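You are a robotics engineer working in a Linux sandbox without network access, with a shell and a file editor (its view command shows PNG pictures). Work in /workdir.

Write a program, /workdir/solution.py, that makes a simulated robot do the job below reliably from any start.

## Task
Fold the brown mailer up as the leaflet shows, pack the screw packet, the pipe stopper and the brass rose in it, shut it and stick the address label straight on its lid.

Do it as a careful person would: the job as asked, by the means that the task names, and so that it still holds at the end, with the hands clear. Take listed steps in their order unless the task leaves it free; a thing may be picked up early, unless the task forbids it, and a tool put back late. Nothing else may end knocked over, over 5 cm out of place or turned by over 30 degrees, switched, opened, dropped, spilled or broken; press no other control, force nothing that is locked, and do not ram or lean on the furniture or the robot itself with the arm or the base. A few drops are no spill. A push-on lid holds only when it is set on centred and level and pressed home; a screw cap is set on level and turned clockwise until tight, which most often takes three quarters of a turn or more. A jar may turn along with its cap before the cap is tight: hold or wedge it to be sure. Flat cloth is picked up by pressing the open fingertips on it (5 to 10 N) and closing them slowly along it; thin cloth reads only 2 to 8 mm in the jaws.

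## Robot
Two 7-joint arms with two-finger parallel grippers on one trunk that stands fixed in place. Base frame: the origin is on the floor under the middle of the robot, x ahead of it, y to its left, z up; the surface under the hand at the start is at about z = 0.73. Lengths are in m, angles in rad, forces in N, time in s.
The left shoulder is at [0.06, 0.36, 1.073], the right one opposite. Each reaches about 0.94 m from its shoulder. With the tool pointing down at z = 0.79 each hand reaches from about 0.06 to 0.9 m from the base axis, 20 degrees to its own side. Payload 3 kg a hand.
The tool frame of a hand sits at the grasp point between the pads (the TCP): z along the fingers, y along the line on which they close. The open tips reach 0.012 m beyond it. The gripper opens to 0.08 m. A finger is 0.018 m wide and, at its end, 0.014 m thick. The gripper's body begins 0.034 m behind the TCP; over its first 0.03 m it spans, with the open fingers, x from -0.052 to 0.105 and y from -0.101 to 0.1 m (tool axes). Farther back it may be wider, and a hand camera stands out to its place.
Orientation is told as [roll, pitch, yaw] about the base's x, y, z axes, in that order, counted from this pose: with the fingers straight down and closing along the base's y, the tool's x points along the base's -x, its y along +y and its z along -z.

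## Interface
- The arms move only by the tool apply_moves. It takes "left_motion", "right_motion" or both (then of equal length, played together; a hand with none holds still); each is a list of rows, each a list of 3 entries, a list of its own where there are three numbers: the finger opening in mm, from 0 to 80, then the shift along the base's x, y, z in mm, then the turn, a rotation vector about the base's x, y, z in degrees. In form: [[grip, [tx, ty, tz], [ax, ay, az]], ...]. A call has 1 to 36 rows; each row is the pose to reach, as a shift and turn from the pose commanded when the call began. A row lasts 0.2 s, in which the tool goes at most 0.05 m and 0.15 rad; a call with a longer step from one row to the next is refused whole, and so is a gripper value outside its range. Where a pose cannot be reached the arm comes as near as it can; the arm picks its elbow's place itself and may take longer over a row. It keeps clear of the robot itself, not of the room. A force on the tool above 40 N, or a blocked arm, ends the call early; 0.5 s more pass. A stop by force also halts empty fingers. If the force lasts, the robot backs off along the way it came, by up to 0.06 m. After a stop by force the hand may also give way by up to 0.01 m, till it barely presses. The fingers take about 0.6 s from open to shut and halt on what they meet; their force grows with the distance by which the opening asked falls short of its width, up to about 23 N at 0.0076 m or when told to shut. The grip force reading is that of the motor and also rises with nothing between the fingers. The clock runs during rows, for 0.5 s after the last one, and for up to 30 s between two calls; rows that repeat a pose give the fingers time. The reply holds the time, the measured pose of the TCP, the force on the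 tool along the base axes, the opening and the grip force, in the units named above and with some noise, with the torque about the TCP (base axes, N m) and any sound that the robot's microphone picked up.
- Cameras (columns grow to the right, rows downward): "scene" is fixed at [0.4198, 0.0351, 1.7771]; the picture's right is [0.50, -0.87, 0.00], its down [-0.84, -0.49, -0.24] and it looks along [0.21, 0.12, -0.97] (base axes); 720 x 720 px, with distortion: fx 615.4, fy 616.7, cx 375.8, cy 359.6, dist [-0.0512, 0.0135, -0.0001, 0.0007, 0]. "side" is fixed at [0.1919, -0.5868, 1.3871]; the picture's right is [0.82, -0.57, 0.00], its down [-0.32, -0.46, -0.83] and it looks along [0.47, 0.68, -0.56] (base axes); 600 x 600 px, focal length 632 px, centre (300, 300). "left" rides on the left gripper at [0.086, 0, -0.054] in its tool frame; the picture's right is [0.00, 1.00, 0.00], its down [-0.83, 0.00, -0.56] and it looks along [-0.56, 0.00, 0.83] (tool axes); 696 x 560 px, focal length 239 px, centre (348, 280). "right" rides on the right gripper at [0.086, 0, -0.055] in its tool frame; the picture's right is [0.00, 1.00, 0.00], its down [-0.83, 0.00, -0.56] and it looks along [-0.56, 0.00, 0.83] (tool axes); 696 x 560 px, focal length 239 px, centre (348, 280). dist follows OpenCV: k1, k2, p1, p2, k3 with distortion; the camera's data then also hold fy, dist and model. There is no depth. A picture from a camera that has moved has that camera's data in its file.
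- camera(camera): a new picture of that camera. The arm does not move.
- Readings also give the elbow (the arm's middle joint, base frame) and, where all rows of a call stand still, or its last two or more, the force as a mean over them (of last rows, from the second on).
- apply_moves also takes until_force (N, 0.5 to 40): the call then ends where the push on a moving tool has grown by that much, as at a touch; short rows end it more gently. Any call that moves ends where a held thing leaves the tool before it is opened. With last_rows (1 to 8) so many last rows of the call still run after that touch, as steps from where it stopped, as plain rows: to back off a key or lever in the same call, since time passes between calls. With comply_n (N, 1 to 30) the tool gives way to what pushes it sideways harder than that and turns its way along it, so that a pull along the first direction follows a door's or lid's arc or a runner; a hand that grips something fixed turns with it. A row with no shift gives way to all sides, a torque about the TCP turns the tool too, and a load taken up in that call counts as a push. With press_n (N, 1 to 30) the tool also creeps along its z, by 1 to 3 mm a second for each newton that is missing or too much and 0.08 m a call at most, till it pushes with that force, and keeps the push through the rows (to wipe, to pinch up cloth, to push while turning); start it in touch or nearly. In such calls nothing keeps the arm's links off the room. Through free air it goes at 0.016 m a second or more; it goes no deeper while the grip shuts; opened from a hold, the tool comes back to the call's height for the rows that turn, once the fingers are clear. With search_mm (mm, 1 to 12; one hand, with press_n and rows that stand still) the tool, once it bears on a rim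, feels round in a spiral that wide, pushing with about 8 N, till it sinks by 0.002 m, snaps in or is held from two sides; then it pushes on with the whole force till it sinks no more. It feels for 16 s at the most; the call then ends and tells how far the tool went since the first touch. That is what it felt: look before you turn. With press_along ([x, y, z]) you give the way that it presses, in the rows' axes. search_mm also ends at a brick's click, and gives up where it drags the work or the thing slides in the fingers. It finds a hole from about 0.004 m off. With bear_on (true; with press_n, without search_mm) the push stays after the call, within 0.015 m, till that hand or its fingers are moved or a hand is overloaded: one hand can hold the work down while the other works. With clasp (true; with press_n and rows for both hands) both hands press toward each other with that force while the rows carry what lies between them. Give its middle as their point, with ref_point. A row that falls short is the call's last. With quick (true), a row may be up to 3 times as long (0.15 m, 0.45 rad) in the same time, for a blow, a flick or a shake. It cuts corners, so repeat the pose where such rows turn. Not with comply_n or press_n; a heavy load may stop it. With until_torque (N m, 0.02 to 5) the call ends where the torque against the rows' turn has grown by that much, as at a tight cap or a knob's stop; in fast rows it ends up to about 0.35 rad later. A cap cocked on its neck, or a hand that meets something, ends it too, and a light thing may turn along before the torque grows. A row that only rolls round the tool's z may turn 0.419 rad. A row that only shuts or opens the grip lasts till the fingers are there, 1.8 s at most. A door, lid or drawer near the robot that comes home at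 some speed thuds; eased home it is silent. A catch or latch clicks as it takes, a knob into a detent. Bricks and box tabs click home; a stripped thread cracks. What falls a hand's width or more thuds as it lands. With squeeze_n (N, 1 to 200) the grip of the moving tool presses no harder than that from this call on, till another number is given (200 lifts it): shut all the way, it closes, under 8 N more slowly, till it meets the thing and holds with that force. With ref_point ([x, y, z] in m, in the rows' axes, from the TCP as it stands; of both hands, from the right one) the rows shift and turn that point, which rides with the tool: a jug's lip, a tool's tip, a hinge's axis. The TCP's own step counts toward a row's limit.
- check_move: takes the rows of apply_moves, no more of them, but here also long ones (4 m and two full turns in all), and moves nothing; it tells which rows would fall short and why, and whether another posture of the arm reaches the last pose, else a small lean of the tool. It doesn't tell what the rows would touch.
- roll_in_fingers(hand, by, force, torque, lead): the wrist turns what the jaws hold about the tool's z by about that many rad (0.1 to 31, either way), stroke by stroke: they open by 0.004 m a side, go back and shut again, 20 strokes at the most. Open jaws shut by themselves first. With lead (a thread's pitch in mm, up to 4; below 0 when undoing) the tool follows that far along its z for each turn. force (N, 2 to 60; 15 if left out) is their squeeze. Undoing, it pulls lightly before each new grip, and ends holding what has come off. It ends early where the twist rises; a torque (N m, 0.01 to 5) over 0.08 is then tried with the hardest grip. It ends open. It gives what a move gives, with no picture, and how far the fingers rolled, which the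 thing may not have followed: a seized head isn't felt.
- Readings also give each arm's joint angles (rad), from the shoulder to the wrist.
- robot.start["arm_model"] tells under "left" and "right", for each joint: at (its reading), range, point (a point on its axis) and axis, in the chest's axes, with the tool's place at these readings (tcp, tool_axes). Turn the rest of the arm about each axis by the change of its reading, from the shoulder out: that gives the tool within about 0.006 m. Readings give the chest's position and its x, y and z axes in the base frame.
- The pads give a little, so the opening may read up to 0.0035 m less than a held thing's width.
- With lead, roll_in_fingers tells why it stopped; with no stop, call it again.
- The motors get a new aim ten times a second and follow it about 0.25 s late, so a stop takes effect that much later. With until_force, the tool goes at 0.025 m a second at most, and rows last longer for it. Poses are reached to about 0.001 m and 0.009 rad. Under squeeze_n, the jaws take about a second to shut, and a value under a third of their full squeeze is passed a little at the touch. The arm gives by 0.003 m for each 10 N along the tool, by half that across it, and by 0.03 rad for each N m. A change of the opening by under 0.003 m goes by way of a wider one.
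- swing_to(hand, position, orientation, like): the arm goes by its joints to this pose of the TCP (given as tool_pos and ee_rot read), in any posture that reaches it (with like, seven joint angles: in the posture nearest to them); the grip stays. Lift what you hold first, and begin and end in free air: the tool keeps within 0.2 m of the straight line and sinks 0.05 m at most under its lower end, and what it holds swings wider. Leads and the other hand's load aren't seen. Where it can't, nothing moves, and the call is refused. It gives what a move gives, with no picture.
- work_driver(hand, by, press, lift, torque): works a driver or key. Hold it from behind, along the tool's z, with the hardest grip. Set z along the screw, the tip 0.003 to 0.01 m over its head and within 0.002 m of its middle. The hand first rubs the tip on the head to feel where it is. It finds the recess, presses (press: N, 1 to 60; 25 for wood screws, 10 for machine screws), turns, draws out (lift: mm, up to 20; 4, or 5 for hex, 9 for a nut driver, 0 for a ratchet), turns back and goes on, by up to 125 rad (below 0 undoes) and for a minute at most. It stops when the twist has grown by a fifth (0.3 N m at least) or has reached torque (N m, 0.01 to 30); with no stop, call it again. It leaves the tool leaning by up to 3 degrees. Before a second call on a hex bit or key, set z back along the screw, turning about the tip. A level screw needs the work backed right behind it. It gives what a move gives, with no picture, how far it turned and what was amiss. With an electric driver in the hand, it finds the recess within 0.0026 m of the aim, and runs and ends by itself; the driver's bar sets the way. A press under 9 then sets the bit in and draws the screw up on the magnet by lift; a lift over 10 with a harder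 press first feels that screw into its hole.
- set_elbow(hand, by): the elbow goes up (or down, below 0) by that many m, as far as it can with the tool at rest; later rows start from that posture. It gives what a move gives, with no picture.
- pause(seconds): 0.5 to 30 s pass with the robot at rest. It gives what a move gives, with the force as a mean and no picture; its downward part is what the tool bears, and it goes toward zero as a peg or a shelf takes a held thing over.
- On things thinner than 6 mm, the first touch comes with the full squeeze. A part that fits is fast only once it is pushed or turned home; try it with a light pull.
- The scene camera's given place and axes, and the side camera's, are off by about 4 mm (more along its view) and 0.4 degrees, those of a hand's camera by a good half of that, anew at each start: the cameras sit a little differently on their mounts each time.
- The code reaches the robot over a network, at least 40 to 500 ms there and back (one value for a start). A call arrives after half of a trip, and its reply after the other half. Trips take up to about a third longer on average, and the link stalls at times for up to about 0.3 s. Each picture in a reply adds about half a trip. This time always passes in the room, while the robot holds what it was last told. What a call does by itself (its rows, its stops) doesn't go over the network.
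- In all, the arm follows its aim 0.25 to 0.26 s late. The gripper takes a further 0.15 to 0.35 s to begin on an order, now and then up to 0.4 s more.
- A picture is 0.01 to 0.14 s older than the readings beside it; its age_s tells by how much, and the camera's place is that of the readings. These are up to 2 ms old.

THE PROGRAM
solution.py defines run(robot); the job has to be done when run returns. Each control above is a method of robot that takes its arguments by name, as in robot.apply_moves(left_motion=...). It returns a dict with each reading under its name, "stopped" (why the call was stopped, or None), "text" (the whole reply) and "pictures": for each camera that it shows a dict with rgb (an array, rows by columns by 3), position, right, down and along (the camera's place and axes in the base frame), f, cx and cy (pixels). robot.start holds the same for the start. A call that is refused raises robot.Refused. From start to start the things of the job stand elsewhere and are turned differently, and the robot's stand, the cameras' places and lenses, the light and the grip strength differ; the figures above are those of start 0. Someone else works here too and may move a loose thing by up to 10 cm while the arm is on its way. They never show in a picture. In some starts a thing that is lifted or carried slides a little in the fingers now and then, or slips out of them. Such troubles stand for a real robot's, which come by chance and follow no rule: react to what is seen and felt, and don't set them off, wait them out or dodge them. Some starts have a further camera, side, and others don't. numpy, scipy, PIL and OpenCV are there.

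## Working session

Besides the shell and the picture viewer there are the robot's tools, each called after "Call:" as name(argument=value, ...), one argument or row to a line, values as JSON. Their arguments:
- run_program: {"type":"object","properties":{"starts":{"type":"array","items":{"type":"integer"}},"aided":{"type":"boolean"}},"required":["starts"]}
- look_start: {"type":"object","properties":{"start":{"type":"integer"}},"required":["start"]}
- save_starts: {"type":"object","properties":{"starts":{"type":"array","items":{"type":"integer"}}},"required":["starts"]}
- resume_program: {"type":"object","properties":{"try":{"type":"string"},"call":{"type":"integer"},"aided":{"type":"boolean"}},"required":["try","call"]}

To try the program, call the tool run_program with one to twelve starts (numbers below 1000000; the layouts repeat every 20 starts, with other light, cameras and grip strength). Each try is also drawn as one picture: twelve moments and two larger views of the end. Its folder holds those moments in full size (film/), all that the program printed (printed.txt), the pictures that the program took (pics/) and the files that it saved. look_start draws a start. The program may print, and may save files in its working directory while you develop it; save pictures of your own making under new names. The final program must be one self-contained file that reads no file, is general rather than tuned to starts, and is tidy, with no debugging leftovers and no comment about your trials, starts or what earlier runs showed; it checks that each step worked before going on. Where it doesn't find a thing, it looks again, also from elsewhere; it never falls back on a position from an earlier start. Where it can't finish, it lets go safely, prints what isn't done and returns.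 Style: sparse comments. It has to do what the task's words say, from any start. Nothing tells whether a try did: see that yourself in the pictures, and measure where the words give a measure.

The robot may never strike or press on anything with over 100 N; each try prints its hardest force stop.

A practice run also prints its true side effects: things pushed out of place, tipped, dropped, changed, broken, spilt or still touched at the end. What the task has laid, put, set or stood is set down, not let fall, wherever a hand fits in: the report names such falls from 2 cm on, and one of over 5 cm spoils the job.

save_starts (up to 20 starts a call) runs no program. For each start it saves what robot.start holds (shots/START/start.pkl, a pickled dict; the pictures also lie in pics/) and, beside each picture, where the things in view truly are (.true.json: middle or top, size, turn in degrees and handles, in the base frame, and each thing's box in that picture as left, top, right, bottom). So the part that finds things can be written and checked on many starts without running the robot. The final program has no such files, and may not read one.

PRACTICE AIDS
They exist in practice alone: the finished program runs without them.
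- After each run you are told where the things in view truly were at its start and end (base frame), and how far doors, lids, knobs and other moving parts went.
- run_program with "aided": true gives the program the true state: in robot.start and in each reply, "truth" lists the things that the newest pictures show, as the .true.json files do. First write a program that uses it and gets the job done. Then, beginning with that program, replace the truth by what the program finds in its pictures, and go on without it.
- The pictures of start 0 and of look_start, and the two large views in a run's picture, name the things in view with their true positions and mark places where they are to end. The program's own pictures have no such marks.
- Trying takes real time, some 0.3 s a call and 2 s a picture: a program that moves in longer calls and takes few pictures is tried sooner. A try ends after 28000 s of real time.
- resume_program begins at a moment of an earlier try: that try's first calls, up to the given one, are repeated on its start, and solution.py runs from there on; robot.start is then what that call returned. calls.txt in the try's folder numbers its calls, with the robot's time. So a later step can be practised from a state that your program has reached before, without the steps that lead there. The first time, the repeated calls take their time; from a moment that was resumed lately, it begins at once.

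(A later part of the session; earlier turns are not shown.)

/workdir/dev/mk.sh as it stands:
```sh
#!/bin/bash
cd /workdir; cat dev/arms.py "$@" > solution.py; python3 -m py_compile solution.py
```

```bash
cd /workdir; sed -n 360,680p dev/steps.py; sed -n 226,256p runs/091_start154/moves.txt
```

```text
        M.look("left")
        yield M.items()


def choose_grip(A, M, name, seen):
    """The hand's yaw and lean, and the width it meets. The packet is gripped short only where nothing else fits."""
    (p, turn), width = seen[name], ITEMS[name][0]
    others = [q for other, (q, _) in seen.items() if other != name]
    if turn is None:
        grips = [(yaw, lean, width) for yaw in range(-190, -9, 10) for lean in (5, 18)]
    else:
        grips = [((turn + 100) % 180 - 190, 18, width), ((turn + 10) % 180 - 190, 18, 34)]

    def merit(grip):
        yaw, lean, w = grip
        strain = max(0, A.stretch("left", p - rot(Z, yaw) @ X * 215 * cs(lean)[1]) - REACH)
        return min(room(M, p, yaw, others), 22) - strain - abs(yaw + 50) / 40 - lean / 4 - 12 * (w < width)

    return max(grips, key=merit)


def pick(A, M, name, seen):
    h = "left"
    for _ in range(4):
        p = seen[name][0]
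        yaw, lean, width = choose_grip(A, M, name, seen)
        o = tilted(yaw, lean)
        # The packet is held off its middle, since it has to go close to the lid.
        q = p - rot(Z, yaw) @ X * 12 * (width > 50) + Z * (2.5 + 9 * cs(lean)[1])
        way = [V(*A.cmd(h)[:2], max(60, A.cmd(h)[2])), (V(q[0], max(q[1], 250), 90), o, 78)]
        A.go({h: way + [q + Z * 60, q + Z * 30]}, hold=1)
        M.shoot(h)
        seen = {**seen, name: M.items(p, 130).get(name)}
        if seen[name] is None:
            break
        shift = seen[name][0] - p
        if np.linalg.norm(shift) < 8:
            A.go({h: ease(q + shift)}, hold=1)
            if A.force(h)[2] > 6:
                break
            A.go({h: (None, None, 0)})
            if abs(A.width(h) - width + 2) > 6:
                break
            return lean, width
    A.go({h: [(None, None, 78)] * 2 + [A.at(h) + Z * 60]})
    raise Trouble(f"the {name} was not gripped")


def set_down(A, h, p, o):
    A.go({h: [(p + Z * 25, o)] + ease(p + Z)}, hold=1, carry=True)
    A.go({h: [(None, None, 78)] * 3 + [p + Z * 60]})


def pack(A, M, name):
    h = "left"
    seen = next((s for s in survey_items(A, M) if name in s), None)
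    if seen is None and name in M.slipped:
        return M.packed.add(name)
    if seen is None:
        raise Trouble(f"the {name} is not to be seen")
    lean, width = pick(A, M, name, seen)
    p, o, spot = A.cmd(h), ori(0, -lean), ITEMS[name][1]
    if width < ITEMS[name][0]:
        A.go({h: [p + Z * 20, V(p[0], 290, 25)]}, step=25, carry=True)
        set_down(A, h, V(110, 290, p[2]), tilted(-135, lean))
        return
    q = V(*spot, 63.5 - 46 * cs(lean)[0] + 17 * cs(lean)[1])
    A.go({h: [p + Z * 28, V(p[0], 250, 32), (V(-20, 250, 35), o)]}, step=35, carry=True)
    try:
        A.go({h: [V(-25, 165, 45), V(-25, 140, 90), V(-25, spot[1], 90), q + V(-5, 0, 45), q + V(-1, 0, 10), q + Z * 3, q]},
             step=30, hold=1, carry=True)
    except Trouble:
        if A.width(h) > width - 8:
            A.go({h: [V(-25, A.at(h)[1], 95), V(-25, 250, 95), V(-25, 250, 40)]}, step=25, carry=True)
            set_down(A, h, V(-25, 250, p[2]), o)
        elif A.at(h)[1] < 80:
            M.slipped.add(name)
        raise
    (M.packed if A.width(h) > width - 8 else M.slipped).add(name)
    A.go({h: [(None, None, min(80, A.width(h) + 9))] * 3 + [q + V(-5, 0, 45), V(-25, spot[1], 100), (V(-20, 220, 110), ori(-30))]})


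# ---------------------------------------------------------------- shutting

HINGE = V(51.4, 0, 60.4)


def along(angle):
    return V(-cs(angle)[1], 0, cs(angle)[0])


def across(angle):
    return V(cs(angle)[0], 0, cs(angle)[1])


def on_wing(s, angle, gap=0):
    """The front finger pushes the wing round, then pulls it toward the lid, with the rear finger behind the lid."""
    c, n = cs(angle)
    u, v = 51.4 - 35 * n + (1.5 + gap) * c, 80 + 35 * c + (1.5 + gap) * n
    pad = u + np.interp(angle, (75, 100), (14, 0))
    g = min(64, 53.5 + np.interp(angle, (125, 160), (22, 1)) - pad) if angle > 90 else 60
    return V(pad + g / 2, s * v, 126), ori(-90 * s, 0, s * np.interp(angle, (0, 45, 90, 130), (38, 48, 60, 70))), g


def fold_wing(A, M, h):
    s, k = SIDE[h], OTHER[h]
    A.go({h: (V(30, 180 * s, 165), out(h, 20)), k: (V(-40, -160 * s, 130), ori(30 * s))})
    q = V(-55, -38 * s, 58.5)
    A.go({k: [(q + V(-10, -60 * s, 52), ori(0), 34)] + ease(q, heights=(28, 14, 7, 4, 2.5, 1, 0))}, hold=1)
    bear_down(A, k, Z * 18)
    p, o, g = on_wing(s, 0, 14)
    A.go({h: [(p + V(0, 35 * s, 55), o, g), p]})
    # Backing off halfway lets the lid spring upright, so that the finger keeps its leverage.
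    A.go({h: [on_wing(s, a) for a in np.linspace(0, 105, 11)]}, step=10, hold=1)
    A.go({h: [on_wing(s, a) for a in (90, 75, 60, 45)] + [on_wing(s, 35, 6)]
          + [on_wing(s, a) for a in np.linspace(45, 171, 13)]}, step=10, hold=1)
    A.go({h: [on_wing(s, a) for a in (150, 130, 110, 90)]
          + [on_wing(s, 90)[0] + V(0, 15 * s, 5), (V(40, 150 * s, 165), out(h, 20))]}, step=20)
    A.go({k: lift_off(A, k) + [V(-50, -130 * s, 110)]})


def brace(A, k):
    """Holds the box by the outer edge of a side wall, out of the lid's way."""
    o, q = out(k, 40), V(0, 92 * SIDE[k], 60)
    z = mat(o)[:, 2]
    A.go({k: [(q - z * 70, o, 64)] + [q - z * d for d in (20, 8, 3, 1)] + [q - Z, q - Z * 2]}, hold=1)
    bear_down(A, k, V(0, 3 * SIDE[k], 17))


def shut(A, M):
    """The tuck flap is bent no farther than it must be: its spring against the front wall holds the lid."""
    h, k = "right", "left"
    hinge = HINGE - Y * 8
    brace(A, k)
    if M.angle["lid"] > 12:
        push = [hinge + along(a) * 137 - V(9, 0, 16) for a in range(80, -46, -9)]
        A.go({h: [(V(-30, -170, 150), ori(0), 0), V(-105, -130, 150), V(-105, -8, 150), push[0] - X * 12]})
        A.go({h: push}, step=15, hold=8)
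        A.go({h: push[-2:-9:-1] + [V(-10, -8, 235), V(20, -200, 235)]}, step=15)
        A.go({k: [A.at(k) + V(0, 2, 3), V(0, 150, 120)]})
        return
    lid = M.angle["lid"] + 1.6 * (M.angle["back wall"] - 90)
    on_tuck = lambda t, r: hinge + 99.7 * along(lid) + r * along(t) + 1.5 * across(t)
    palm = lambda t: (on_tuck(t, 52.5) + V(15, 0, -46), out(h), 80)
    finger = lambda t: (on_tuck(t, 45 + t / 20) + X * 36, out(h), 44)
    on_lid = lambda angle, r, lean: (hinge + r * along(angle) + 1.5 * across(angle) - across(lean) * 22, out(h, 0, -lean), 44)

    def astride(angle, tuck, lean):
        return on_lid(angle, 101.6 - 44 * cs(180 - tuck - angle + lean)[0] / cs(tuck)[1], lean)

    A.go({h: [(V(30, -150, 230), out(h), 80), V(48, -8, 230), V(48, -8, 175)]})
    A.go({h: [palm(t) for t in range(20, 87, 6)]}, step=6, hold=1)
    A.dwell(3)
    p, o, g = finger(8)
    A.go({h: [palm(t) for t in (70, 55, 40)] + [V(33, -8, 220), (p + Z * 17, o, g), p + Z * 5]}, step=15)
    over_ridge = (min(lid, 0) - 9, 96), (min(lid, 0) - 8, 104), (4, 103), (12, 104), (20, 106)
    A.go({h: [finger(t) for t in range(8, 91, 6)] + [astride(a, t, 0) for a, t in over_ridge]}, step=6, hold=1)
    A.go({h: [astride(a, np.interp(a, (25, 50), (106, 111)), max(0, a - 30) * 0.7) for a in range(25, 61, 5)]}, step=6, hold=1)
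    A.go({h: [on_lid(a, 64, lean) for a, lean in ((63, 22), (66, 20), (70, 15), (75, 9), (80, 3), (85, -2), (90, -6), (93, -6))]},
         step=5, hold=1)
    A.go({h: A.cmd(h) - Z * 3}, step=1.5, hold=2)
    A.dwell(10)
    A.go({h: [A.cmd(h) + Z * z for z in (2, 4, 6, 9, 13, 23, 63)] + [V(0, -170, 150)]})
    A.go({k: [A.at(k) + V(0, 2, 3), V(0, 150, 120)]})


# ---------------------------------------------------------------- label

LABEL_PLACE = V(0, -22, 62)


def seek_label(A, M):
    found = M.label_on_feeder()
    for place in (V(20, -280, 180), V(60, -360, 230), V(-20, -250, 250)):
        if found is None:
            A.go({"right": place}, hold=1)
            M.shoot("right")
            found = M.label_on_feeder()
    if found is None:
        raise Trouble("the label is not to be seen")
    return found


def take_label(A, M, h, found):
    """Lifts the edge that stands out of the feeder on the lower pad before the pinch, so that the label does not kink."""
    def on_pad(du, dz, g):
        return found[0] + T @ (V(du - 22, 6 * SIDE[h], dz) + across(-45) * 9 + across(45) * g / 2), o, g

    for _ in range(3):
        T = rot(Z, found[1])
        o = A.attitude(h, T @ mat(out(h, 0, -45)))
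        above = on_pad(-4, 58, 28)[0], o + V(0, 20, 0), 28
        A.go({h: [above, on_pad(-20, 16, 28)]}, hold=1)
        M.shoot(h)
        before, found = found[0], M.label_on_feeder(h)
        if found is None:
            break
        if np.linalg.norm(found[0] - before) < 6:
            found = (found[0] + before) / 2, 0
            A.go({h: [on_pad(-9, 2, 28), on_pad(-4, -3, 28)]}, hold=1)
            A.go({h: [on_pad(-1, -1, 24), on_pad(0, 2, 20), on_pad(0.7, 4, 16), on_pad(2, 8, 8)]}, step=3, hold=2)
            A.go({h: (None, None, 0)}, hold=2, squeeze_n=5)
            A.go({h: A.cmd(h) + Z * 14}, step=7, hold=1)
            if np.linalg.norm(A.force(h)) > 6:
                raise Trouble("the label does not come off")
            return A.go({h: A.cmd(h) + V(5, 30, 25)}, step=20)
        A.go({h: above})
    raise Trouble("the label is not where it was")


def stick_label(A, M):
    """One hand lays the label down from its far edge, the other pins it and then presses it on all over."""
    found = seek_label(A, M)
    h = "right" if A.stretch("right", found[0]) > 410 else "left"
    k, s = OTHER[h], -SIDE[h]
    if h == "left":
        A.go({k: [V(60, -260, 190), V(130, -510, 200)]})
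    take_label(A, M, h, found)
    grip, R = LABEL_PLACE - Y * 6 * s, mat(out(h, 0, -45))
    over = grip + V(-3, 0, 40)
    A.go({h: [(over + Z * 25, out(h, 0, -45)), over]}, step=20)
    A.go({k: (V(60, 190 * s, 215), None, 80)})
    seen = None
    for place, yaw in ((V(105, 35 * s, 215), -155), (V(125, 70 * s, 205), -140)):
        if seen is None:
            A.go({k: (place, ori(yaw * s))}, hold=1)
            M.shoot(k)
            seen = M.label(k, A.at(h) + R[:, 2] * 13 + Y * 6 * s, 35, 45)
    # Opening the jaws now might drop the label, so an unseen one is laid as it was gripped.
    seen = seen or (np.zeros(3), 0)
    dx, dy, _ = rot(Z, -seen[1]) @ (seen[0] + V(13, 6 * s, 0)) - V(13, 6 * s, 0)
    held, grip = A.attitude(h, rot(rot(Y, 45) @ Z, -seen[1]) @ R), grip - V(dx, dy, 0)
    q = grip + V(22 + dx, 0, 0) - R[:, 2] * (35 + dx)
    o = tilted(-112 * s, 44)
    r = LABEL_PLACE + V(22, 27 * s, 0) - mat(o)[:, 0] * 9
    A.go({h: [(q + Z * 20, held), q + Z * 12], k: [V(120, 150 * s, 150), (r + V(20, 60 * s, 45), o, 0)]}, step=25)
    A.go({h: [q + Z * 8, q, grip + V(-7, 0, 19), grip + V(-10, 0, 12.5)]}, step=3, hold=1)
    A.go({k: [r + V(3, 8 * s, 12)] + [r + Z * z for z in (5, 2, 0, -2, -4)]}, hold=2)
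    A.go({h: [(None, None, 9)] * 3 + [grip + V(-25, 0, 13), grip + V(-45, 0, 23)]}, step=4, squeeze_n=200)
    A.go({h: [(V(-35, -70 * s, 105), out(h, 0, -30)), (V(20, -200 * s, 140), out(h))],
          k: [r + Z * 5, r + V(0, 5 * s, 20), (LABEL_PLACE + V(10, 32 * s, 18), out(k))]})
    for du in (11, -11):
        A.go({k: [LABEL_PLACE + V(du, dv * s, z) for dv in (31, 15, 0, -15, -31) for z in (5, 0, -4.5, -4.5, 5)]})


# ---------------------------------------------------------------- the job

WALL_UP = 68
EAR_IN = 68
SEATED = 16.1
ATTEMPTS = 5


def plan(A, M):
    """Each step: what it is, how to do it, the angles that it should give, and whether it is done."""
    least = lambda names: min(M.angle[n] for n in names)
    with_ = lambda act, arg: lambda A, M: act(A, M, arg)
    walls = {"front wall": 86, "back wall": 86}
    in_place = "set the mailer in place", reposition, {}, lambda: (abs(misplacement(A, M)) < (18, 12, 4)).all()
    steps = [("find the label", seek_label, {}, lambda: M.label_at is not None or M.label_on_feeder()),
             ("crease the front wall", crease_front, {"front wall": 34}, lambda: M.angle["front wall"] > 22),
             ("draw the mailer within reach", draw_near, {}, lambda: too_far(A) < 6),
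             ("raise the front and back walls", raise_walls, {**walls, "tuck flap": 30}, lambda: least(walls) >= WALL_UP)]
    for h in HANDS:
        ears = {h + " back ear": 86, h + " front ear": 86}
        steps += [in_place, (f"fold in the {h} ears", with_(fold_ears, h), ears, lambda e=ears: least(e) >= EAR_IN)]
    for h in HANDS:
        side = {h + " outer wall": 90, h + " inner wall": 178}
        steps += [in_place, (f"roll in the {h} side", with_(lock_side, h), side, lambda h=h: M.side_holds(h))]
    steps.append(in_place)
    for name in ITEMS:
        steps.append((f"pack the {name}", with_(pack, name), {} if name == "screw packet" else None, lambda n=name: n in M.packed))
    for h in HANDS:
        wing = {h + " lid wing": 90}
        steps.append((f"fold the {h} lid wing", with_(fold_wing, h), wing, lambda w=wing: least(w) > 80))
    return steps + [("shut the lid", shut, {"lid": 91, "tuck flap": 88}, lambda: M.angle["lid"] > 84),
                    ("stick on the label", stick_label, {"lid": 91}, lambda: M.label("right", LABEL_PLACE - Z * 2, 30))]


def recover(A):
    for _ in range(3):
        back_out(A)
        try:
            return park(A)
        except Trouble:
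            pass
    raise Trouble("the hands could not get clear")


def attempt(A, M, act, turned):
    try:
        act(A, M)
        if turned is None:
            return
        park(A)
    except Trouble as trouble:
        print("trying again:", trouble)
        recover(A)
    M.look(*HANDS, turned=turned or {})


def run(robot):
    A = Arms(robot)
    M = Mailer(A)
    steps = plan(A, M)
    try:
        M.find()
        while steps:
            what, act, turned, done = steps[0]
            for _ in range(ATTEMPTS):
                if not done():
                    attempt(A, M, act, turned)
            if not done():
                raise Trouble("it did not work")
            steps.pop(0)
        print("done")
    except Trouble as trouble:
        back_out(A)
        print(f"stopped ({trouble}); not done:", "; ".join(step[0] for step in steps if step[1] is not reposition))
pack:1049 t632 c2 |L [-21.4,249.1,35.0] d[1,1,0] F[-1,0,0] w45 e1.24 q2.3,-1.4,0.8,1.2 |r [17.0,-201.4,149.7] d[-1,0,0] F[1,0,0] w79
pack:1051 t636 c2 |L [-15.4,-24.1,20.1] d[1,-1,-1] F[-1,1,0] w45 e1.17 q1.8,-1.3,1.0,1.4 |r [16.9,-201.4,149.9] d[-1,0,0] F[-1,0,-1] w79
pack:1061 t640 c2 |L [-22.5,219.7,111.7] d[3,0,-2] F[0,1,0] w54 e1.24 q2.3,-1.2,1.0,0.6 |r [17.0,-200.9,149.9] d[-1,-1,0] F[0,0,0] w79
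pack pipe stopper
survey_items:981 t642 c2 |L [29.2,270.5,170.5] d[1,0,-1] F[1,1,0] w80 e1.22 q2.1,-1.2,1.2,-0.6 |r [16.9,-201.8,150.0] d[-1,0,0] F[0,0,0] w79
  look22 pack pipe stopper t642 c2
pick:1012 t647 c2 |L [264.0,131.2,35.7] d[2,-1,0] F[-1,0,0] w80 e1.08 q1.1,-1.4,0.9,0.7 |r [16.8,-201.9,150.1] d[-1,0,0] F[0,0,0] w79
  shoot23 pack pipe stopper t647 c2
pick:1019 t649 c2 |L [265.4,129.5,6.4] d[0,-1,-1] F[-1,0,0] w80 e1.06 q1.1,-1.4,0.9,0.7 |r [16.7,-202.2,150.2] d[-1,0,0] F[0,0,0] w79
pick:1022 t651 c2 |L [265.3,129.3,6.4] d[0,-1,-1] F[-1,1,0] w38 e1.06 q1.1,-1.4,0.9,0.7 |r [16.7,-202.2,150.2] d[-1,0,0] F[0,0,-1] w79
  ! pack:1049 stopped in row 10 (left hand): the held thing left the tool; the commanded pose is now the measured one [[162, 250, 37]]
pack:1049 t653 c2 |L [161.8,249.9,36.9] d[0,0,0] F[0,0,0] w0 e1.16 q1.8,-1.6,0.8,1.0 |r [16.2,-200.9,150.0] d[0,0,0] F[-1,1,0] w79 stopped in row 10 (left hand): the held thing left the tool; the commanded pose is now the measured one
  P trying again: stopped in row 10 (left hand): the held thing left the tool; the commanded pose is now the measured one
back_out:242 t655 c2 |L [147.5,250.7,80.0] d[0,0,2] F[0,0,0] w14 e1.19 q1.9,-1.5,0.8,1.0 |r [16.9,-202.2,150.1] d[-1,1,0] F[0,0,0] w79
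back_out:242 t656 c2 |L [149.0,250.8,138.6] d[-2,0,1] F[0,0,-1] w14 e1.22 q1.9,-1.4,0.9,0.9 |r [16.9,-202.1,150.1] d[-1,1,0] F[0,0,-1] w79
back_out:242 t659 c2 |L [20.3,198.8,140.0] d[0,1,0] F[1,0,0] w14 e1.21 q2.1,-1.2,1.2,-0.5 |r [16.8,-202.2,150.2] d[-1,1,0] F[0,1,0] w79
back_out:242 t661 c2 |l [20.6,198.9,139.6] d[-1,1,0] F[1,0,0] w14 |R [16.6,-201.7,197.7] d[0,-1,-1] F[0,0,0] w79 e1.32 q2.2,-0.8,1.0,-0.8
back_out:242 t662 c2 |l [20.6,198.9,139.7] d[-1,1,0] F[-1,0,-2] w14 |R [15.9,-201.5,139.4] d[1,-1,1] F[0,-1,-1] w79 e1.30 q2.2,-0.9,0.9,-0.7
back_out:242 t663 c2 |l [20.5,198.8,139.7] d[0,1,0] F[0,0,0] w14 |R [20.5,-199.2,139.8] d[0,-1,0] F[0,1,1] w79 e1.30 q2.2,-0.9,0.9,-0.7
park:224 t665 c2 |L [21.2,198.3,149.9] d[-1,2,0] F[1,0,0] w80 e1.22 q2.1,-1.2,1.2,-0.5 |R [18.8,-198.4,150.0] d[1,-2,0] F[0,0,0] w79 e1.30 q2.2,-0.9,0.9,-0.8
  look24 pack pipe stopper t665 c2
pack pipe stopper
survey_items:981 t668 c2 |L [28.7,269.0,169.6] d[1,1,0] F[0,-1,0] w80 e1.22 q2.1,-1.2,1.2,-0.7 |r [18.2,-198.0,149.9] d[1,-1,0] F[1,-1,0] w79
  look25 pack pipe stopper t668 c2
pick:1012 t671 c2 |L [210.2,248.6,31.9] d[0,0,1] F[0,1,0] w80 e1.11 q1.4,-1.2,1.1,-0.2 |r [19.1,-197.8,150.0] d[1,-1,0] F[0,0,0] w79
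  shoot26 pack pipe stopper t671 c2
pick:1019 t674 c2 |L [207.2,245.0,1.8] d[0,1,2] F[1,1,0] w80 e1.09 q1.4,-1.3,1.0,-0.2 |r [19.1,-197.9,149.9] d[1,-1,0] F[0,0,-1] w79
pick:1022 t676 c2 |L [207.2,245.0,2.0] d[0,1,1] F[0,0,1] w40 e1.09 q1.4,-1.3,1.0,-0.2 |r [19.2,-197.8,149.9] d[1,-1,0] F[-1,0,0] w79
pack:1049 t678 c2 |L [-19.7,246.4,33.4] d[0,4,2] F[0,-1,1] w40 e1.23 q2.3,-1.4,0.8,1.2 |r [19.1,-197.8,149.9] d[1,-1,0] F[0,1,-1] w79
pack:1051 t682 c2 |L [-14.2,25.3,18.8] d[0,1,0] F[0,0,1] w40 e1.17 q1.9,-1.4,1.0,1.4 |r [19.2,-197.9,149.9] d[1,-1,0] F[-1,0,0] w79
pack:1061 t685 c2 |L [-19.2,219.9,111.3] d[-1,0,-1] F[0,-1,0] w49 e1.23 q2.3,-1.2,1.1,0.5 |r [19.4,-198.2,149.7] d[1,-1,0] F[0,0,0] w79
```

```bash
cd /workdir; bash dev/mk.sh dev/sight.py dev/steps.py; wc -l solution.py; grep -n "truth\|open(\|pickle\|import " solution.py; cp solution.py dev/final_a.py
```

```text
1300 solution.py
5:import math
6:import re
8:import cv2
9:import numpy as np
10:from scipy.optimize import least_squares
11:from scipy.spatial.transform import Rotation as Rot
```

Call:
run_program(
  starts=[160,161,162,163,164,165,166,167,168,169,170,171],
)

```text
start 160: the program ran to its end; ended at 915 s after 344 calls; force stops 0; side effects: none; picture: runs/092_start160/film.png
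truly, at the start (base frame, m): brown mailer middle [0.585, -0.014, 0.743], turned -90.0 degrees; screw packet middle [0.663, 0.37, 0.75], turned 72.0 degrees; brown mailer inside top [0.589, -0.014, 0.745], turned -90.0 degrees; pipe stopper middle [0.655, 0.289, 0.75], turned -81.0 degrees; brass rose middle [0.762, 0.161, 0.75], turned -32.0 degrees; address label middle [0.639, -0.314, 0.817], turned -90.0 degrees; brown mailer right wall top middle [0.584, -0.164, 0.743], turned to -0.0 degrees (shut 90.0, open 0.0); brown mailer right inner wall middle [0.584, -0.196, 0.743], turned to -0.0 degrees (shut 90.0, open 0.0); brown mailer right outer wall middle [0.584, -0.132, 0.743], turned to 0.0 degrees (shut 90.0, open 0.0); label feeder middle [0.7, -0.314, 0.779], turned -90.0 degrees; brown mailer right back ear middle [0.664, -0.121, 0.743], turned to 0.0 degrees (shut 90.0, open 0.0); brown mailer right front ear middle [0.505, -0.121, 0.743], turned to -0.0 degrees (shut 90.0, open 0.0); brown mailer left inner wall middle [0.585, 0.169, 0.743], turned to -0.0 degrees (shut 90.0, open 0.0); brown mailer left wall top middle [0.585, 0.137, 0.743], turned to -0.0 degrees (shut 90.0, open 0.0); brown mailer right lid wing middle [0.745, -0.113, 0.743], turned to 0.0 degrees (shut 90.0, open 0.0); brown mailer back wall middle [0.666, -0.014, 0.743], turned to -0.0 degrees (shut 90.0, open 0.0)
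truly, at the end (base frame, m): brown mailer middle [0.562, -0.001, 0.743], turned -88.0 degrees; screw packet middle [0.588, 0.001, 0.753], turned 93.0 degrees; brown mailer inside top [0.566, -0.001, 0.745], turned -88.0 degrees; pipe stopper middle [0.548, 0.026, 0.753], turned -20.0 degrees; brass rose middle [0.549, -0.028, 0.753], turned 19.0 degrees; address label middle [0.562, -0.024, 0.802], turned -89.0 degrees; brown mailer right wall top middle [0.565, -0.086, 0.803], turned to 90.4 degrees (shut 90.0, open 0.0); brown mailer left wall top middle [0.559, 0.085, 0.803], turned to 88.7 degrees (shut 90.0, open 0.0); brown mailer right outer wall middle [0.565, -0.089, 0.773], turned to 89.5 degrees (shut 90.0, open 0.0); brown mailer left outer wall middle [0.559, 0.088, 0.773], turned to 89.5 degrees (shut 90.0, open 0.0); brown mailer right back ear middle [0.594, -0.085, 0.772], turned to 89.4 degrees (shut 90.0, open 0.0); brown mailer right lid wing middle [0.567, -0.078, 0.779], turned to 89.2 degrees (shut 90.0, open 0.0); brown mailer right inner wall middle [0.565, -0.082, 0.774], turned to 89.0 degrees (shut 90.0, open 0.0); brown mailer left back ear middle [0.589, 0.085, 0.772], turned to 89.4 degrees (shut 90.0, open 0.0); brown mailer left lid wing middle [0.563, 0.076, 0.779], turned to 91.1 degrees (shut 90.0, open 0.0); brown mailer left inner wall middle [0.559, 0.081, 0.774], turned to 90.6 degrees (shut 90.0, open 0.0)
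truly, parts that move: brown mailer right wall top turns from 90 (shut) to 0 (open) degrees: -0 at the start, -0.9 to 107.4 on the way, 90.4 at the end; brown mailer right inner wall turns from 90 (shut) to 0 (open) degrees: -0 at the start, -0 to 109.5 on the way, 89 at the end; brown mailer right outer wall turns from 90 (shut) to 0 (open) degrees: 0 at the start, -0.3 to 90.4 on the way, 89.5 at the end; brown mailer right back ear turns from 90 (shut) to 0 (open) degrees: 0 at the start, -25.3 to 149 on the way, 89.4 at the end; brown mailer right front ear turns from 90 (shut) to 0 (open) degrees: -0 at the start, -24 to 157.3 on the way, 89.4 at the end; brown mailer left inner wall turns from 90 (shut) to 0 (open) degrees: -0 at the start, -10.6 to 109.1 on the way, 90.6 at the end; brown mailer left wall top turns from 90 (shut) to 0 (open) degrees: -0 at the start, -0.9 to 102.1 on the way, 88.7 at the end; brown mailer right lid wing turns from 90 (shut) to 0 (open) degrees: 0 at the start, 0 to 169.5 on the way, 89.2 at the end
done

start 161: the program ran to its end; ended at 714 s after 322 calls; force stops 2, the hardest at 44 N; side effects: none; picture: runs/092_start161/film.png
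truly, at the start (base frame, m): brown mailer middle [0.388, -0.04, 0.743], turned -90.0 degrees; screw packet middle [0.58, 0.282, 0.75], turned -101.0 degrees; brown mailer inside top [0.392, -0.04, 0.745], turned -90.0 degrees; pipe stopper middle [0.602, 0.148, 0.75], turned 93.0 degrees; brass rose middle [0.469, 0.335, 0.75], turned -179.0 degrees; address label middle [0.443, -0.34, 0.817], turned -90.0 degrees; brown mailer right lid wing middle [0.549, -0.138, 0.743], turned to 0.0 degrees (shut 90.0, open 0.0); brown mailer tuck flap middle [0.624, -0.04, 0.743], turned to -0.0 degrees (shut 90.0, open 0.0); brown mailer lid middle [0.548, -0.04, 0.743], turned to -0.0 degrees (shut 90.0, open 0.0); brown mailer right back ear middle [0.468, -0.147, 0.743], turned to 0.0 degrees (shut 90.0, open 0.0); leaflet middle [0.831, -0.031, 0.863], turned -81.0 degrees; label feeder middle [0.504, -0.34, 0.779], turned -90.0 degrees; brown mailer back wall middle [0.469, -0.04, 0.743], turned to -0.0 degrees (shut 90.0, open 0.0); teal job board middle [0.463, -0.04, 0.736], turned -90.0 degrees; brown mailer left lid wing middle [0.549, 0.059, 0.743], turned to 0.0 degrees (shut 90.0, open 0.0); brown mailer right outer wall middle [0.388, -0.158, 0.743], turned to 0.0 degrees (shut 90.0, open 0.0)
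truly, at the end (base frame, m): brown mailer middle [0.454, -0.036, 0.743], turned -90.0 degrees; screw packet middle [0.58, 0.282, 0.75], turned -101.0 degrees; brown mailer inside top [0.458, -0.036, 0.745], turned -90.0 degrees; pipe stopper middle [0.422, 0.087, 0.75], turned 123.0 degrees; brass rose middle [0.438, -0.06, 0.753], turned -130.0 degrees; address label middle [0.443, -0.34, 0.817], turned -90.0 degrees; brown mailer left lid wing middle [0.506, 0.062, 0.853], turned to 0.1 degrees (shut 90.0, open 0.0); brown mailer right lid wing middle [0.506, -0.135, 0.853], turned to 1.2 degrees (shut 90.0, open 0.0); brown mailer left wall top middle [0.454, 0.049, 0.803], turned to 89.7 degrees (shut 90.0, open 0.0); brown mailer right wall top middle [0.454, -0.122, 0.802], turned to 90.5 degrees (shut 90.0, open 0.0); label feeder middle [0.504, -0.34, 0.779], turned -90.0 degrees; brown mailer left outer wall middle [0.454, 0.052, 0.773], turned to 89.5 degrees (shut 90.0, open 0.0); brown mailer right outer wall middle [0.454, -0.125, 0.773], turned to 89.5 degrees (shut 90.0, open 0.0); brown mailer left back ear middle [0.483, 0.049, 0.772], turned to 89.4 degrees (shut 90.0, open 0.0); brown mailer right back ear middle [0.483, -0.121, 0.772], turned to 89.4 degrees (shut 90.0, open 0.0); brown mailer left inner wall middle [0.454, 0.045, 0.774], turned to 89.6 degrees (shut 90.0, open 0.0)
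truly, parts that move: brown mailer right lid wing turns from 90 (shut) to 0 (open) degrees: 0 at the start, 0 to 8.8 on the way, 1.2 at the end; brown mailer tuck flap turns from 90 (shut) to 0 (open) degrees: -0 at the start, -0 to 110.7 on the way, 24.9 at the end; brown mailer lid turns from 90 (shut) to 0 (open) degrees: -0 at the start, -0.4 to 5.7 on the way, -0.2 at the end; brown mailer right back ear turns from 90 (shut) to 0 (open) degrees: 0 at the start, -25 to 148.4 on the way, 89.4 at the end; brown mailer back wall turns from 90 (shut) to 0 (open) degrees: -0 at the start, -0.1 to 146.9 on the way, 89.7 at the end; brown mailer left lid wing turns from 90 (shut) to 0 (open) degrees: 0 at the start, 0 to 0.2 on the way, 0.1 at the end; brown mailer right outer wall turns from 90 (shut) to 0 (open) degrees: 0 at the start, -0.3 to 90.4 on the way, 89.5 at the end; brown mailer right inner wall turns from 90 (shut) to 0 (open) degrees: -0 at the start, -0 to 109.7 on the way, 88.8 at the end
trying again: stopped in row 12 (left hand): the held thing left the tool; the commanded pose is now the measured one
trying again: stopped in row 13 (left hand): the force on the tool passed its limit at 44 N (the readings are from after the stop); the commanded pose is now the measured one
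trying again: stopped in row 13 (left hand): the force on the tool passed its limit at 40 N (the readings are from after the stop); the commanded pose is now the measured one
trying again: the pipe stopper was not gripped
trying again: the pipe stopper was not gripped
stopped (it did not work); not done: pack the pipe stopper; pack the screw packet; fold the left lid wing; fold the right lid wing; shut the lid; stick on the label

start 162: the program ran to its end; ended at 887 s after 348 calls; force stops 0; side effects: none; picture: runs/092_start162/film.png
truly, at the start (base frame, m): brown mailer middle [0.538, -0.14, 0.743], turned -90.0 degrees; screw packet middle [0.613, 0.215, 0.75], turned 27.0 degrees; brown mailer inside top [0.542, -0.14, 0.745], turned -90.0 degrees; pipe stopper middle [0.779, 0.132, 0.75], turned -18.0 degrees; brass rose middle [0.686, 0.204, 0.75], turned -171.0 degrees; address label middle [0.593, -0.44, 0.817], turned -90.0 degrees; brown mailer right wall top middle [0.538, -0.291, 0.743], turned to -0.0 degrees (shut 90.0, open 0.0); brown mailer right inner wall middle [0.538, -0.323, 0.743], turned to -0.0 degrees (shut 90.0, open 0.0); brown mailer left inner wall middle [0.538, 0.043, 0.743], turned to -0.0 degrees (shut 90.0, open 0.0); brown mailer right outer wall middle [0.538, -0.258, 0.743], turned to 0.0 degrees (shut 90.0, open 0.0); brown mailer right front ear middle [0.459, -0.247, 0.743], turned to -0.0 degrees (shut 90.0, open 0.0); brown mailer left wall top middle [0.538, 0.011, 0.743], turned to -0.0 degrees (shut 90.0, open 0.0); brown mailer right back ear middle [0.618, -0.247, 0.743], turned to 0.0 degrees (shut 90.0, open 0.0); label feeder middle [0.654, -0.44, 0.779], turned -90.0 degrees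; brown mailer left outer wall middle [0.538, -0.022, 0.743], turned to 0.0 degrees (shut 90.0, open 0.0); brown mailer left back ear middle [0.618, -0.032, 0.743], turned to 0.0 degrees (shut 90.0, open 0.0)
truly, at the end (base frame, m): brown mailer middle [0.56, -0.13, 0.743], turned -91.0 degrees; screw packet middle [0.589, -0.13, 0.753], turned 90.0 degrees; brown mailer inside top [0.564, -0.13, 0.745], turned -91.0 degrees; pipe stopper middle [0.547, -0.104, 0.753], turned 31.0 degrees; brass rose middle [0.549, -0.158, 0.753], turned -132.0 degrees; address label middle [0.558, -0.152, 0.802], turned -91.0 degrees; brown mailer right wall top middle [0.56, -0.215, 0.803], turned to 89.4 degrees (shut 90.0, open 0.0); brown mailer left wall top middle [0.561, -0.045, 0.803], turned to 88.5 degrees (shut 90.0, open 0.0); brown mailer right outer wall middle [0.559, -0.218, 0.773], turned to 89.5 degrees (shut 90.0, open 0.0); brown mailer left outer wall middle [0.561, -0.041, 0.773], turned to 89.5 degrees (shut 90.0, open 0.0); brown mailer right back ear middle [0.588, -0.215, 0.771], turned to 89.4 degrees (shut 90.0, open 0.0); brown mailer right lid wing middle [0.561, -0.207, 0.779], turned to 89.8 degrees (shut 90.0, open 0.0); brown mailer right inner wall middle [0.56, -0.211, 0.774], turned to 89.9 degrees (shut 90.0, open 0.0); brown mailer left back ear middle [0.59, -0.045, 0.771], turned to 89.4 degrees (shut 90.0, open 0.0); brown mailer left inner wall middle [0.561, -0.048, 0.774], turned to 90.8 degrees (shut 90.0, open 0.0); brown mailer left lid wing middle [0.563, -0.054, 0.779], turned to 94.2 degrees (shut 90.0, open 0.0)
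truly, parts that move: brown mailer right wall top turns from 90 (shut) to 0 (open) degrees: -0 at the start, -0.9 to 108.8 on the way, 89.4 at the end; brown mailer right inner wall turns from 90 (shut) to 0 (open) degrees: -0 at the start, -0.6 to 106.8 on the way, 89.9 at the end; brown mailer left inner wall turns from 90 (shut) to 0 (open) degrees: -0 at the start, -9.8 to 109.3 on the way, 90.8 at the end; brown mailer right outer wall turns from 90 (shut) to 0 (open) degrees: 0 at the start, -0.2 to 90.4 on the way, 89.5 at the end; brown mailer right front ear turns from 90 (shut) to 0 (open) degrees: -0 at the start, -24.5 to 154.9 on the way, 89.4 at the end; brown mailer left wall top turns from 90 (shut) to 0 (open) degrees: -0 at the start, -0.7 to 104.7 on the way, 88.5 at the end; brown mailer right back ear turns from 90 (shut) to 0 (open) degrees: 0 at the start, -23.5 to 150.2 on the way, 89.4 at the end; brown mailer left outer wall turns from 90 (shut) to 0 (open) degrees: 0 at the start, -0.5 to 90.4 on the way, 89.5 at the end
trying again: stopped in row 12 (left hand): the held thing left the tool; the commanded pose is now the measured one
done

start 163: the program ran to its end; ended at 841 s after 340 calls; force stops 0; side effects: none; picture: runs/092_start163/film.png
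truly, at the start (base frame, m): brown mailer middle [0.435, -0.12, 0.743], turned -90.0 degrees; screw packet middle [0.473, 0.231, 0.75], turned -100.0 degrees; brown mailer inside top [0.439, -0.12, 0.745], turned -90.0 degrees; pipe stopper middle [0.682, 0.037, 0.75], turned -131.0 degrees; brass rose middle [0.577, 0.098, 0.75], turned -155.0 degrees; address label middle [0.49, -0.42, 0.817], turned -90.0 degrees; label feeder middle [0.551, -0.42, 0.779], turned -90.0 degrees; brown mailer right lid wing middle [0.595, -0.219, 0.743], turned to 0.0 degrees (shut 90.0, open 0.0); brown mailer right back ear middle [0.514, -0.228, 0.743], turned to 0.0 degrees (shut 90.0, open 0.0); brown mailer right inner wall middle [0.435, -0.303, 0.743], turned to -0.0 degrees (shut 90.0, open 0.0); brown mailer right wall top middle [0.435, -0.271, 0.743], turned to -0.0 degrees (shut 90.0, open 0.0); brown mailer right outer wall middle [0.435, -0.238, 0.743], turned to 0.0 degrees (shut 90.0, open 0.0); brown mailer lid middle [0.595, -0.12, 0.743], turned to -0.0 degrees (shut 90.0, open 0.0); brown mailer tuck flap middle [0.671, -0.12, 0.743], turned to -0.0 degrees (shut 90.0, open 0.0); brown mailer back wall middle [0.516, -0.12, 0.743], turned to -0.0 degrees (shut 90.0, open 0.0); teal job board middle [0.51, -0.12, 0.736], turned -90.0 degrees
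truly, at the end (base frame, m): brown mailer middle [0.457, -0.107, 0.743], turned -88.0 degrees; screw packet middle [0.486, -0.108, 0.753], turned -88.0 degrees; brown mailer inside top [0.461, -0.107, 0.745], turned -88.0 degrees; pipe stopper middle [0.443, -0.082, 0.753], turned -110.0 degrees; brass rose middle [0.444, -0.139, 0.753], turned -74.0 degrees; address label middle [0.453, -0.128, 0.802], turned -90.0 degrees; brown mailer right wall top middle [0.46, -0.193, 0.803], turned to 89.9 degrees (shut 90.0, open 0.0); brown mailer left wall top middle [0.454, -0.022, 0.803], turned to 89.6 degrees (shut 90.0, open 0.0); brown mailer right outer wall middle [0.46, -0.196, 0.773], turned to 89.5 degrees (shut 90.0, open 0.0); brown mailer right back ear middle [0.488, -0.192, 0.771], turned to 89.5 degrees (shut 90.0, open 0.0); brown mailer right lid wing middle [0.461, -0.185, 0.779], turned to 89.0 degrees (shut 90.0, open 0.0); brown mailer right inner wall middle [0.46, -0.189, 0.774], turned to 89.4 degrees (shut 90.0, open 0.0); brown mailer left outer wall middle [0.454, -0.019, 0.773], turned to 89.5 degrees (shut 90.0, open 0.0); brown mailer right front ear middle [0.428, -0.194, 0.774], turned to 89.4 degrees (shut 90.0, open 0.0); brown mailer left back ear middle [0.482, -0.021, 0.771], turned to 89.5 degrees (shut 90.0, open 0.0); brown mailer left lid wing middle [0.455, -0.03, 0.779], turned to 89.0 degrees (shut 90.0, open 0.0)
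truly, parts that move: brown mailer right lid wing turns from 90 (shut) to 0 (open) degrees: 0 at the start, 0 to 168.5 on the way, 89 at the end; brown mailer right back ear turns from 90 (shut) to 0 (open) degrees: 0 at the start, -25.1 to 149.6 on the way, 89.5 at the end; brown mailer right inner wall turns from 90 (shut) to 0 (open) degrees: -0 at the start, -0 to 110 on the way, 89.4 at the end; brown mailer right wall top turns from 90 (shut) to 0 (open) degrees: -0 at the start, -0.9 to 103.4 on the way, 89.9 at the end; brown mailer right outer wall turns from 90 (shut) to 0 (open) degrees: 0 at the start, -0.3 to 90.4 on the way, 89.5 at the end; brown mailer lid turns from 90 (shut) to 0 (open) degrees: -0 at the start, -0.6 to 91.4 on the way, 91.4 at the end; brown mailer tuck flap turns from 90 (shut) to 0 (open) degrees: -0 at the start, -0 to 111.9 on the way, 88 at the end; brown mailer back wall turns from 90 (shut) to 0 (open) degrees: -0 at the start, -0.1 to 146.9 on the way, 91.2 at the end
done

start 164: the program ran to its end; ended at 885 s after 354 calls; force stops 0; side effects: none; picture: runs/092_start164/film.png
truly, at the start (base frame, m): brown mailer middle [0.538, -0.04, 0.743], turned -90.0 degrees; screw packet middle [0.724, 0.279, 0.75], turned 75.0 degrees; brown mailer inside top [0.542, -0.04, 0.745], turned -90.0 degrees; pipe stopper middle [0.741, 0.197, 0.75], turned 131.0 degrees; brass rose middle [0.54, 0.261, 0.75], turned -79.0 degrees; address label middle [0.593, -0.34, 0.817], turned -90.0 degrees; brown mailer right outer wall middle [0.538, -0.158, 0.743], turned to 0.0 degrees (shut 90.0, open 0.0); brown mailer right wall top middle [0.538, -0.191, 0.743], turned to -0.0 degrees (shut 90.0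, open 0.0); brown mailer right inner wall middle [0.538, -0.223, 0.743], turned to -0.0 degrees (shut 90.0, open 0.0); brown mailer right front ear middle [0.458, -0.147, 0.743], turned to -0.0 degrees (shut 90.0, open 0.0); brown mailer right back ear middle [0.618, -0.147, 0.743], turned to 0.0 degrees (shut 90.0, open 0.0); brown mailer left inner wall middle [0.538, 0.143, 0.743], turned to -0.0 degrees (shut 90.0, open 0.0); brown mailer front wall middle [0.457, -0.04, 0.743], turned to 0.0 degrees (shut 90.0, open 0.0); brown mailer left wall top middle [0.538, 0.111, 0.743], turned to -0.0 degrees (shut 90.0, open 0.0); brown mailer back wall middle [0.619, -0.04, 0.743], turned to -0.0 degrees (shut 90.0, open 0.0); teal job board middle [0.613, -0.04, 0.736], turned -90.0 degrees
truly, at the end (base frame, m): brown mailer middle [0.528, -0.031, 0.743], turned -90.0 degrees; brown mailer inside top [0.532, -0.031, 0.745], turned -90.0 degrees; brass rose middle [0.514, -0.061, 0.753], turned -30.0 degrees; address label middle [0.526, -0.051, 0.802], turned -90.0 degrees; brown mailer right wall top middle [0.528, -0.116, 0.803], turned to 89.2 degrees (shut 90.0, open 0.0); brown mailer left wall top middle [0.529, 0.054, 0.803], turned to 89.7 degrees (shut 90.0, open 0.0); brown mailer right outer wall middle [0.528, -0.119, 0.773], turned to 89.5 degrees (shut 90.0, open 0.0); brown mailer right back ear middle [0.556, -0.116, 0.771], turned to 89.4 degrees (shut 90.0, open 0.0); brown mailer right lid wing middle [0.529, -0.107, 0.779], turned to 91.6 degrees (shut 90.0, open 0.0); brown mailer right inner wall middle [0.528, -0.112, 0.774], turned to 90.1 degrees (shut 90.0, open 0.0); brown mailer left outer wall middle [0.529, 0.058, 0.773], turned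 to 89.5 degrees (shut 90.0, open 0.0); brown mailer right front ear middle [0.496, -0.116, 0.774], turned to 89.4 degrees (shut 90.0, open 0.0); brown mailer left back ear middle [0.557, 0.054, 0.771], turned to 89.4 degrees (shut 90.0, open 0.0); brown mailer left lid wing middle [0.53, 0.047, 0.779], turned to 89.0 degrees (shut 90.0, open 0.0); brown mailer left inner wall middle [0.529, 0.051, 0.774], turned to 89.6 degrees (shut 90.0, open 0.0); brown mailer left front ear middle [0.496, 0.054, 0.774], turned to 89.4 degrees (shut 90.0, open 0.0)
truly, parts that move: brown mailer right outer wall turns from 90 (shut) to 0 (open) degrees: 0 at the start, -0.3 to 90.4 on the way, 89.5 at the end; brown mailer right wall top turns from 90 (shut) to 0 (open) degrees: -0 at the start, -0.8 to 107.1 on the way, 89.2 at the end; brown mailer right inner wall turns from 90 (shut) to 0 (open) degrees: -0 at the start, -0.4 to 107.8 on the way, 90.1 at the end; brown mailer right front ear turns from 90 (shut) to 0 (open) degrees: -0 at the start, -24.4 to 155.8 on the way, 89.4 at the end; brown mailer right back ear turns from 90 (shut) to 0 (open) degrees: 0 at the start, -24.8 to 147.6 on the way, 89.4 at the end; brown mailer left inner wall turns from 90 (shut) to 0 (open) degrees: -0 at the start, -12.5 to 101.3 on the way, 89.6 at the end; brown mailer front wall turns from 90 (shut) to 0 (open) degrees: 0 at the start, 0 to 147 on the way, 83.7 at the end; brown mailer left wall top turns from 90 (shut) to 0 (open) degrees: -0 at the start, -0.8 to 99.1 on the way, 89.7 at the end
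trying again: stopped in row 9 (left hand): the held thing left the tool; the commanded pose is now the measured one
done

start 165: the program ran to its end; ended at 931 s after 372 calls; force stops 0; side effects: none; picture: runs/092_start165/film.png
truly, at the start (base frame, m): brown mailer middle [0.491, -0.04, 0.743], turned -90.0 degrees; screw packet middle [0.659, 0.13, 0.75], turned 81.0 degrees; brown mailer inside top [0.495, -0.04, 0.745], turned -90.0 degrees; pipe stopper middle [0.449, 0.264, 0.75], turned 6.0 degrees; brass rose middle [0.59, 0.155, 0.75], turned -108.0 degrees; address label middle [0.546, -0.34, 0.817], turned -90.0 degrees; brown mailer right wall top middle [0.491, -0.19, 0.743], turned to -0.0 degrees (shut 90.0, open 0.0); brown mailer right outer wall middle [0.491, -0.158, 0.743], turned to 0.0 degrees (shut 90.0, open 0.0); brown mailer right inner wall middle [0.491, -0.222, 0.743], turned to -0.0 degrees (shut 90.0, open 0.0); brown mailer right back ear middle [0.57, -0.147, 0.743], turned to 0.0 degrees (shut 90.0, open 0.0); brown mailer right front ear middle [0.411, -0.147, 0.743], turned to -0.0 degrees (shut 90.0, open 0.0); brown mailer left inner wall middle [0.491, 0.143, 0.743], turned to -0.0 degrees (shut 90.0, open 0.0); label feeder middle [0.607, -0.339, 0.779], turned -90.0 degrees; brown mailer left wall top middle [0.491, 0.111, 0.743], turned to -0.0 degrees (shut 90.0, open 0.0); brown mailer right lid wing middle [0.651, -0.138, 0.743], turned to 0.0 degrees (shut 90.0, open 0.0); brown mailer back wall middle [0.572, -0.04, 0.743], turned to -0.0 degrees (shut 90.0, open 0.0)
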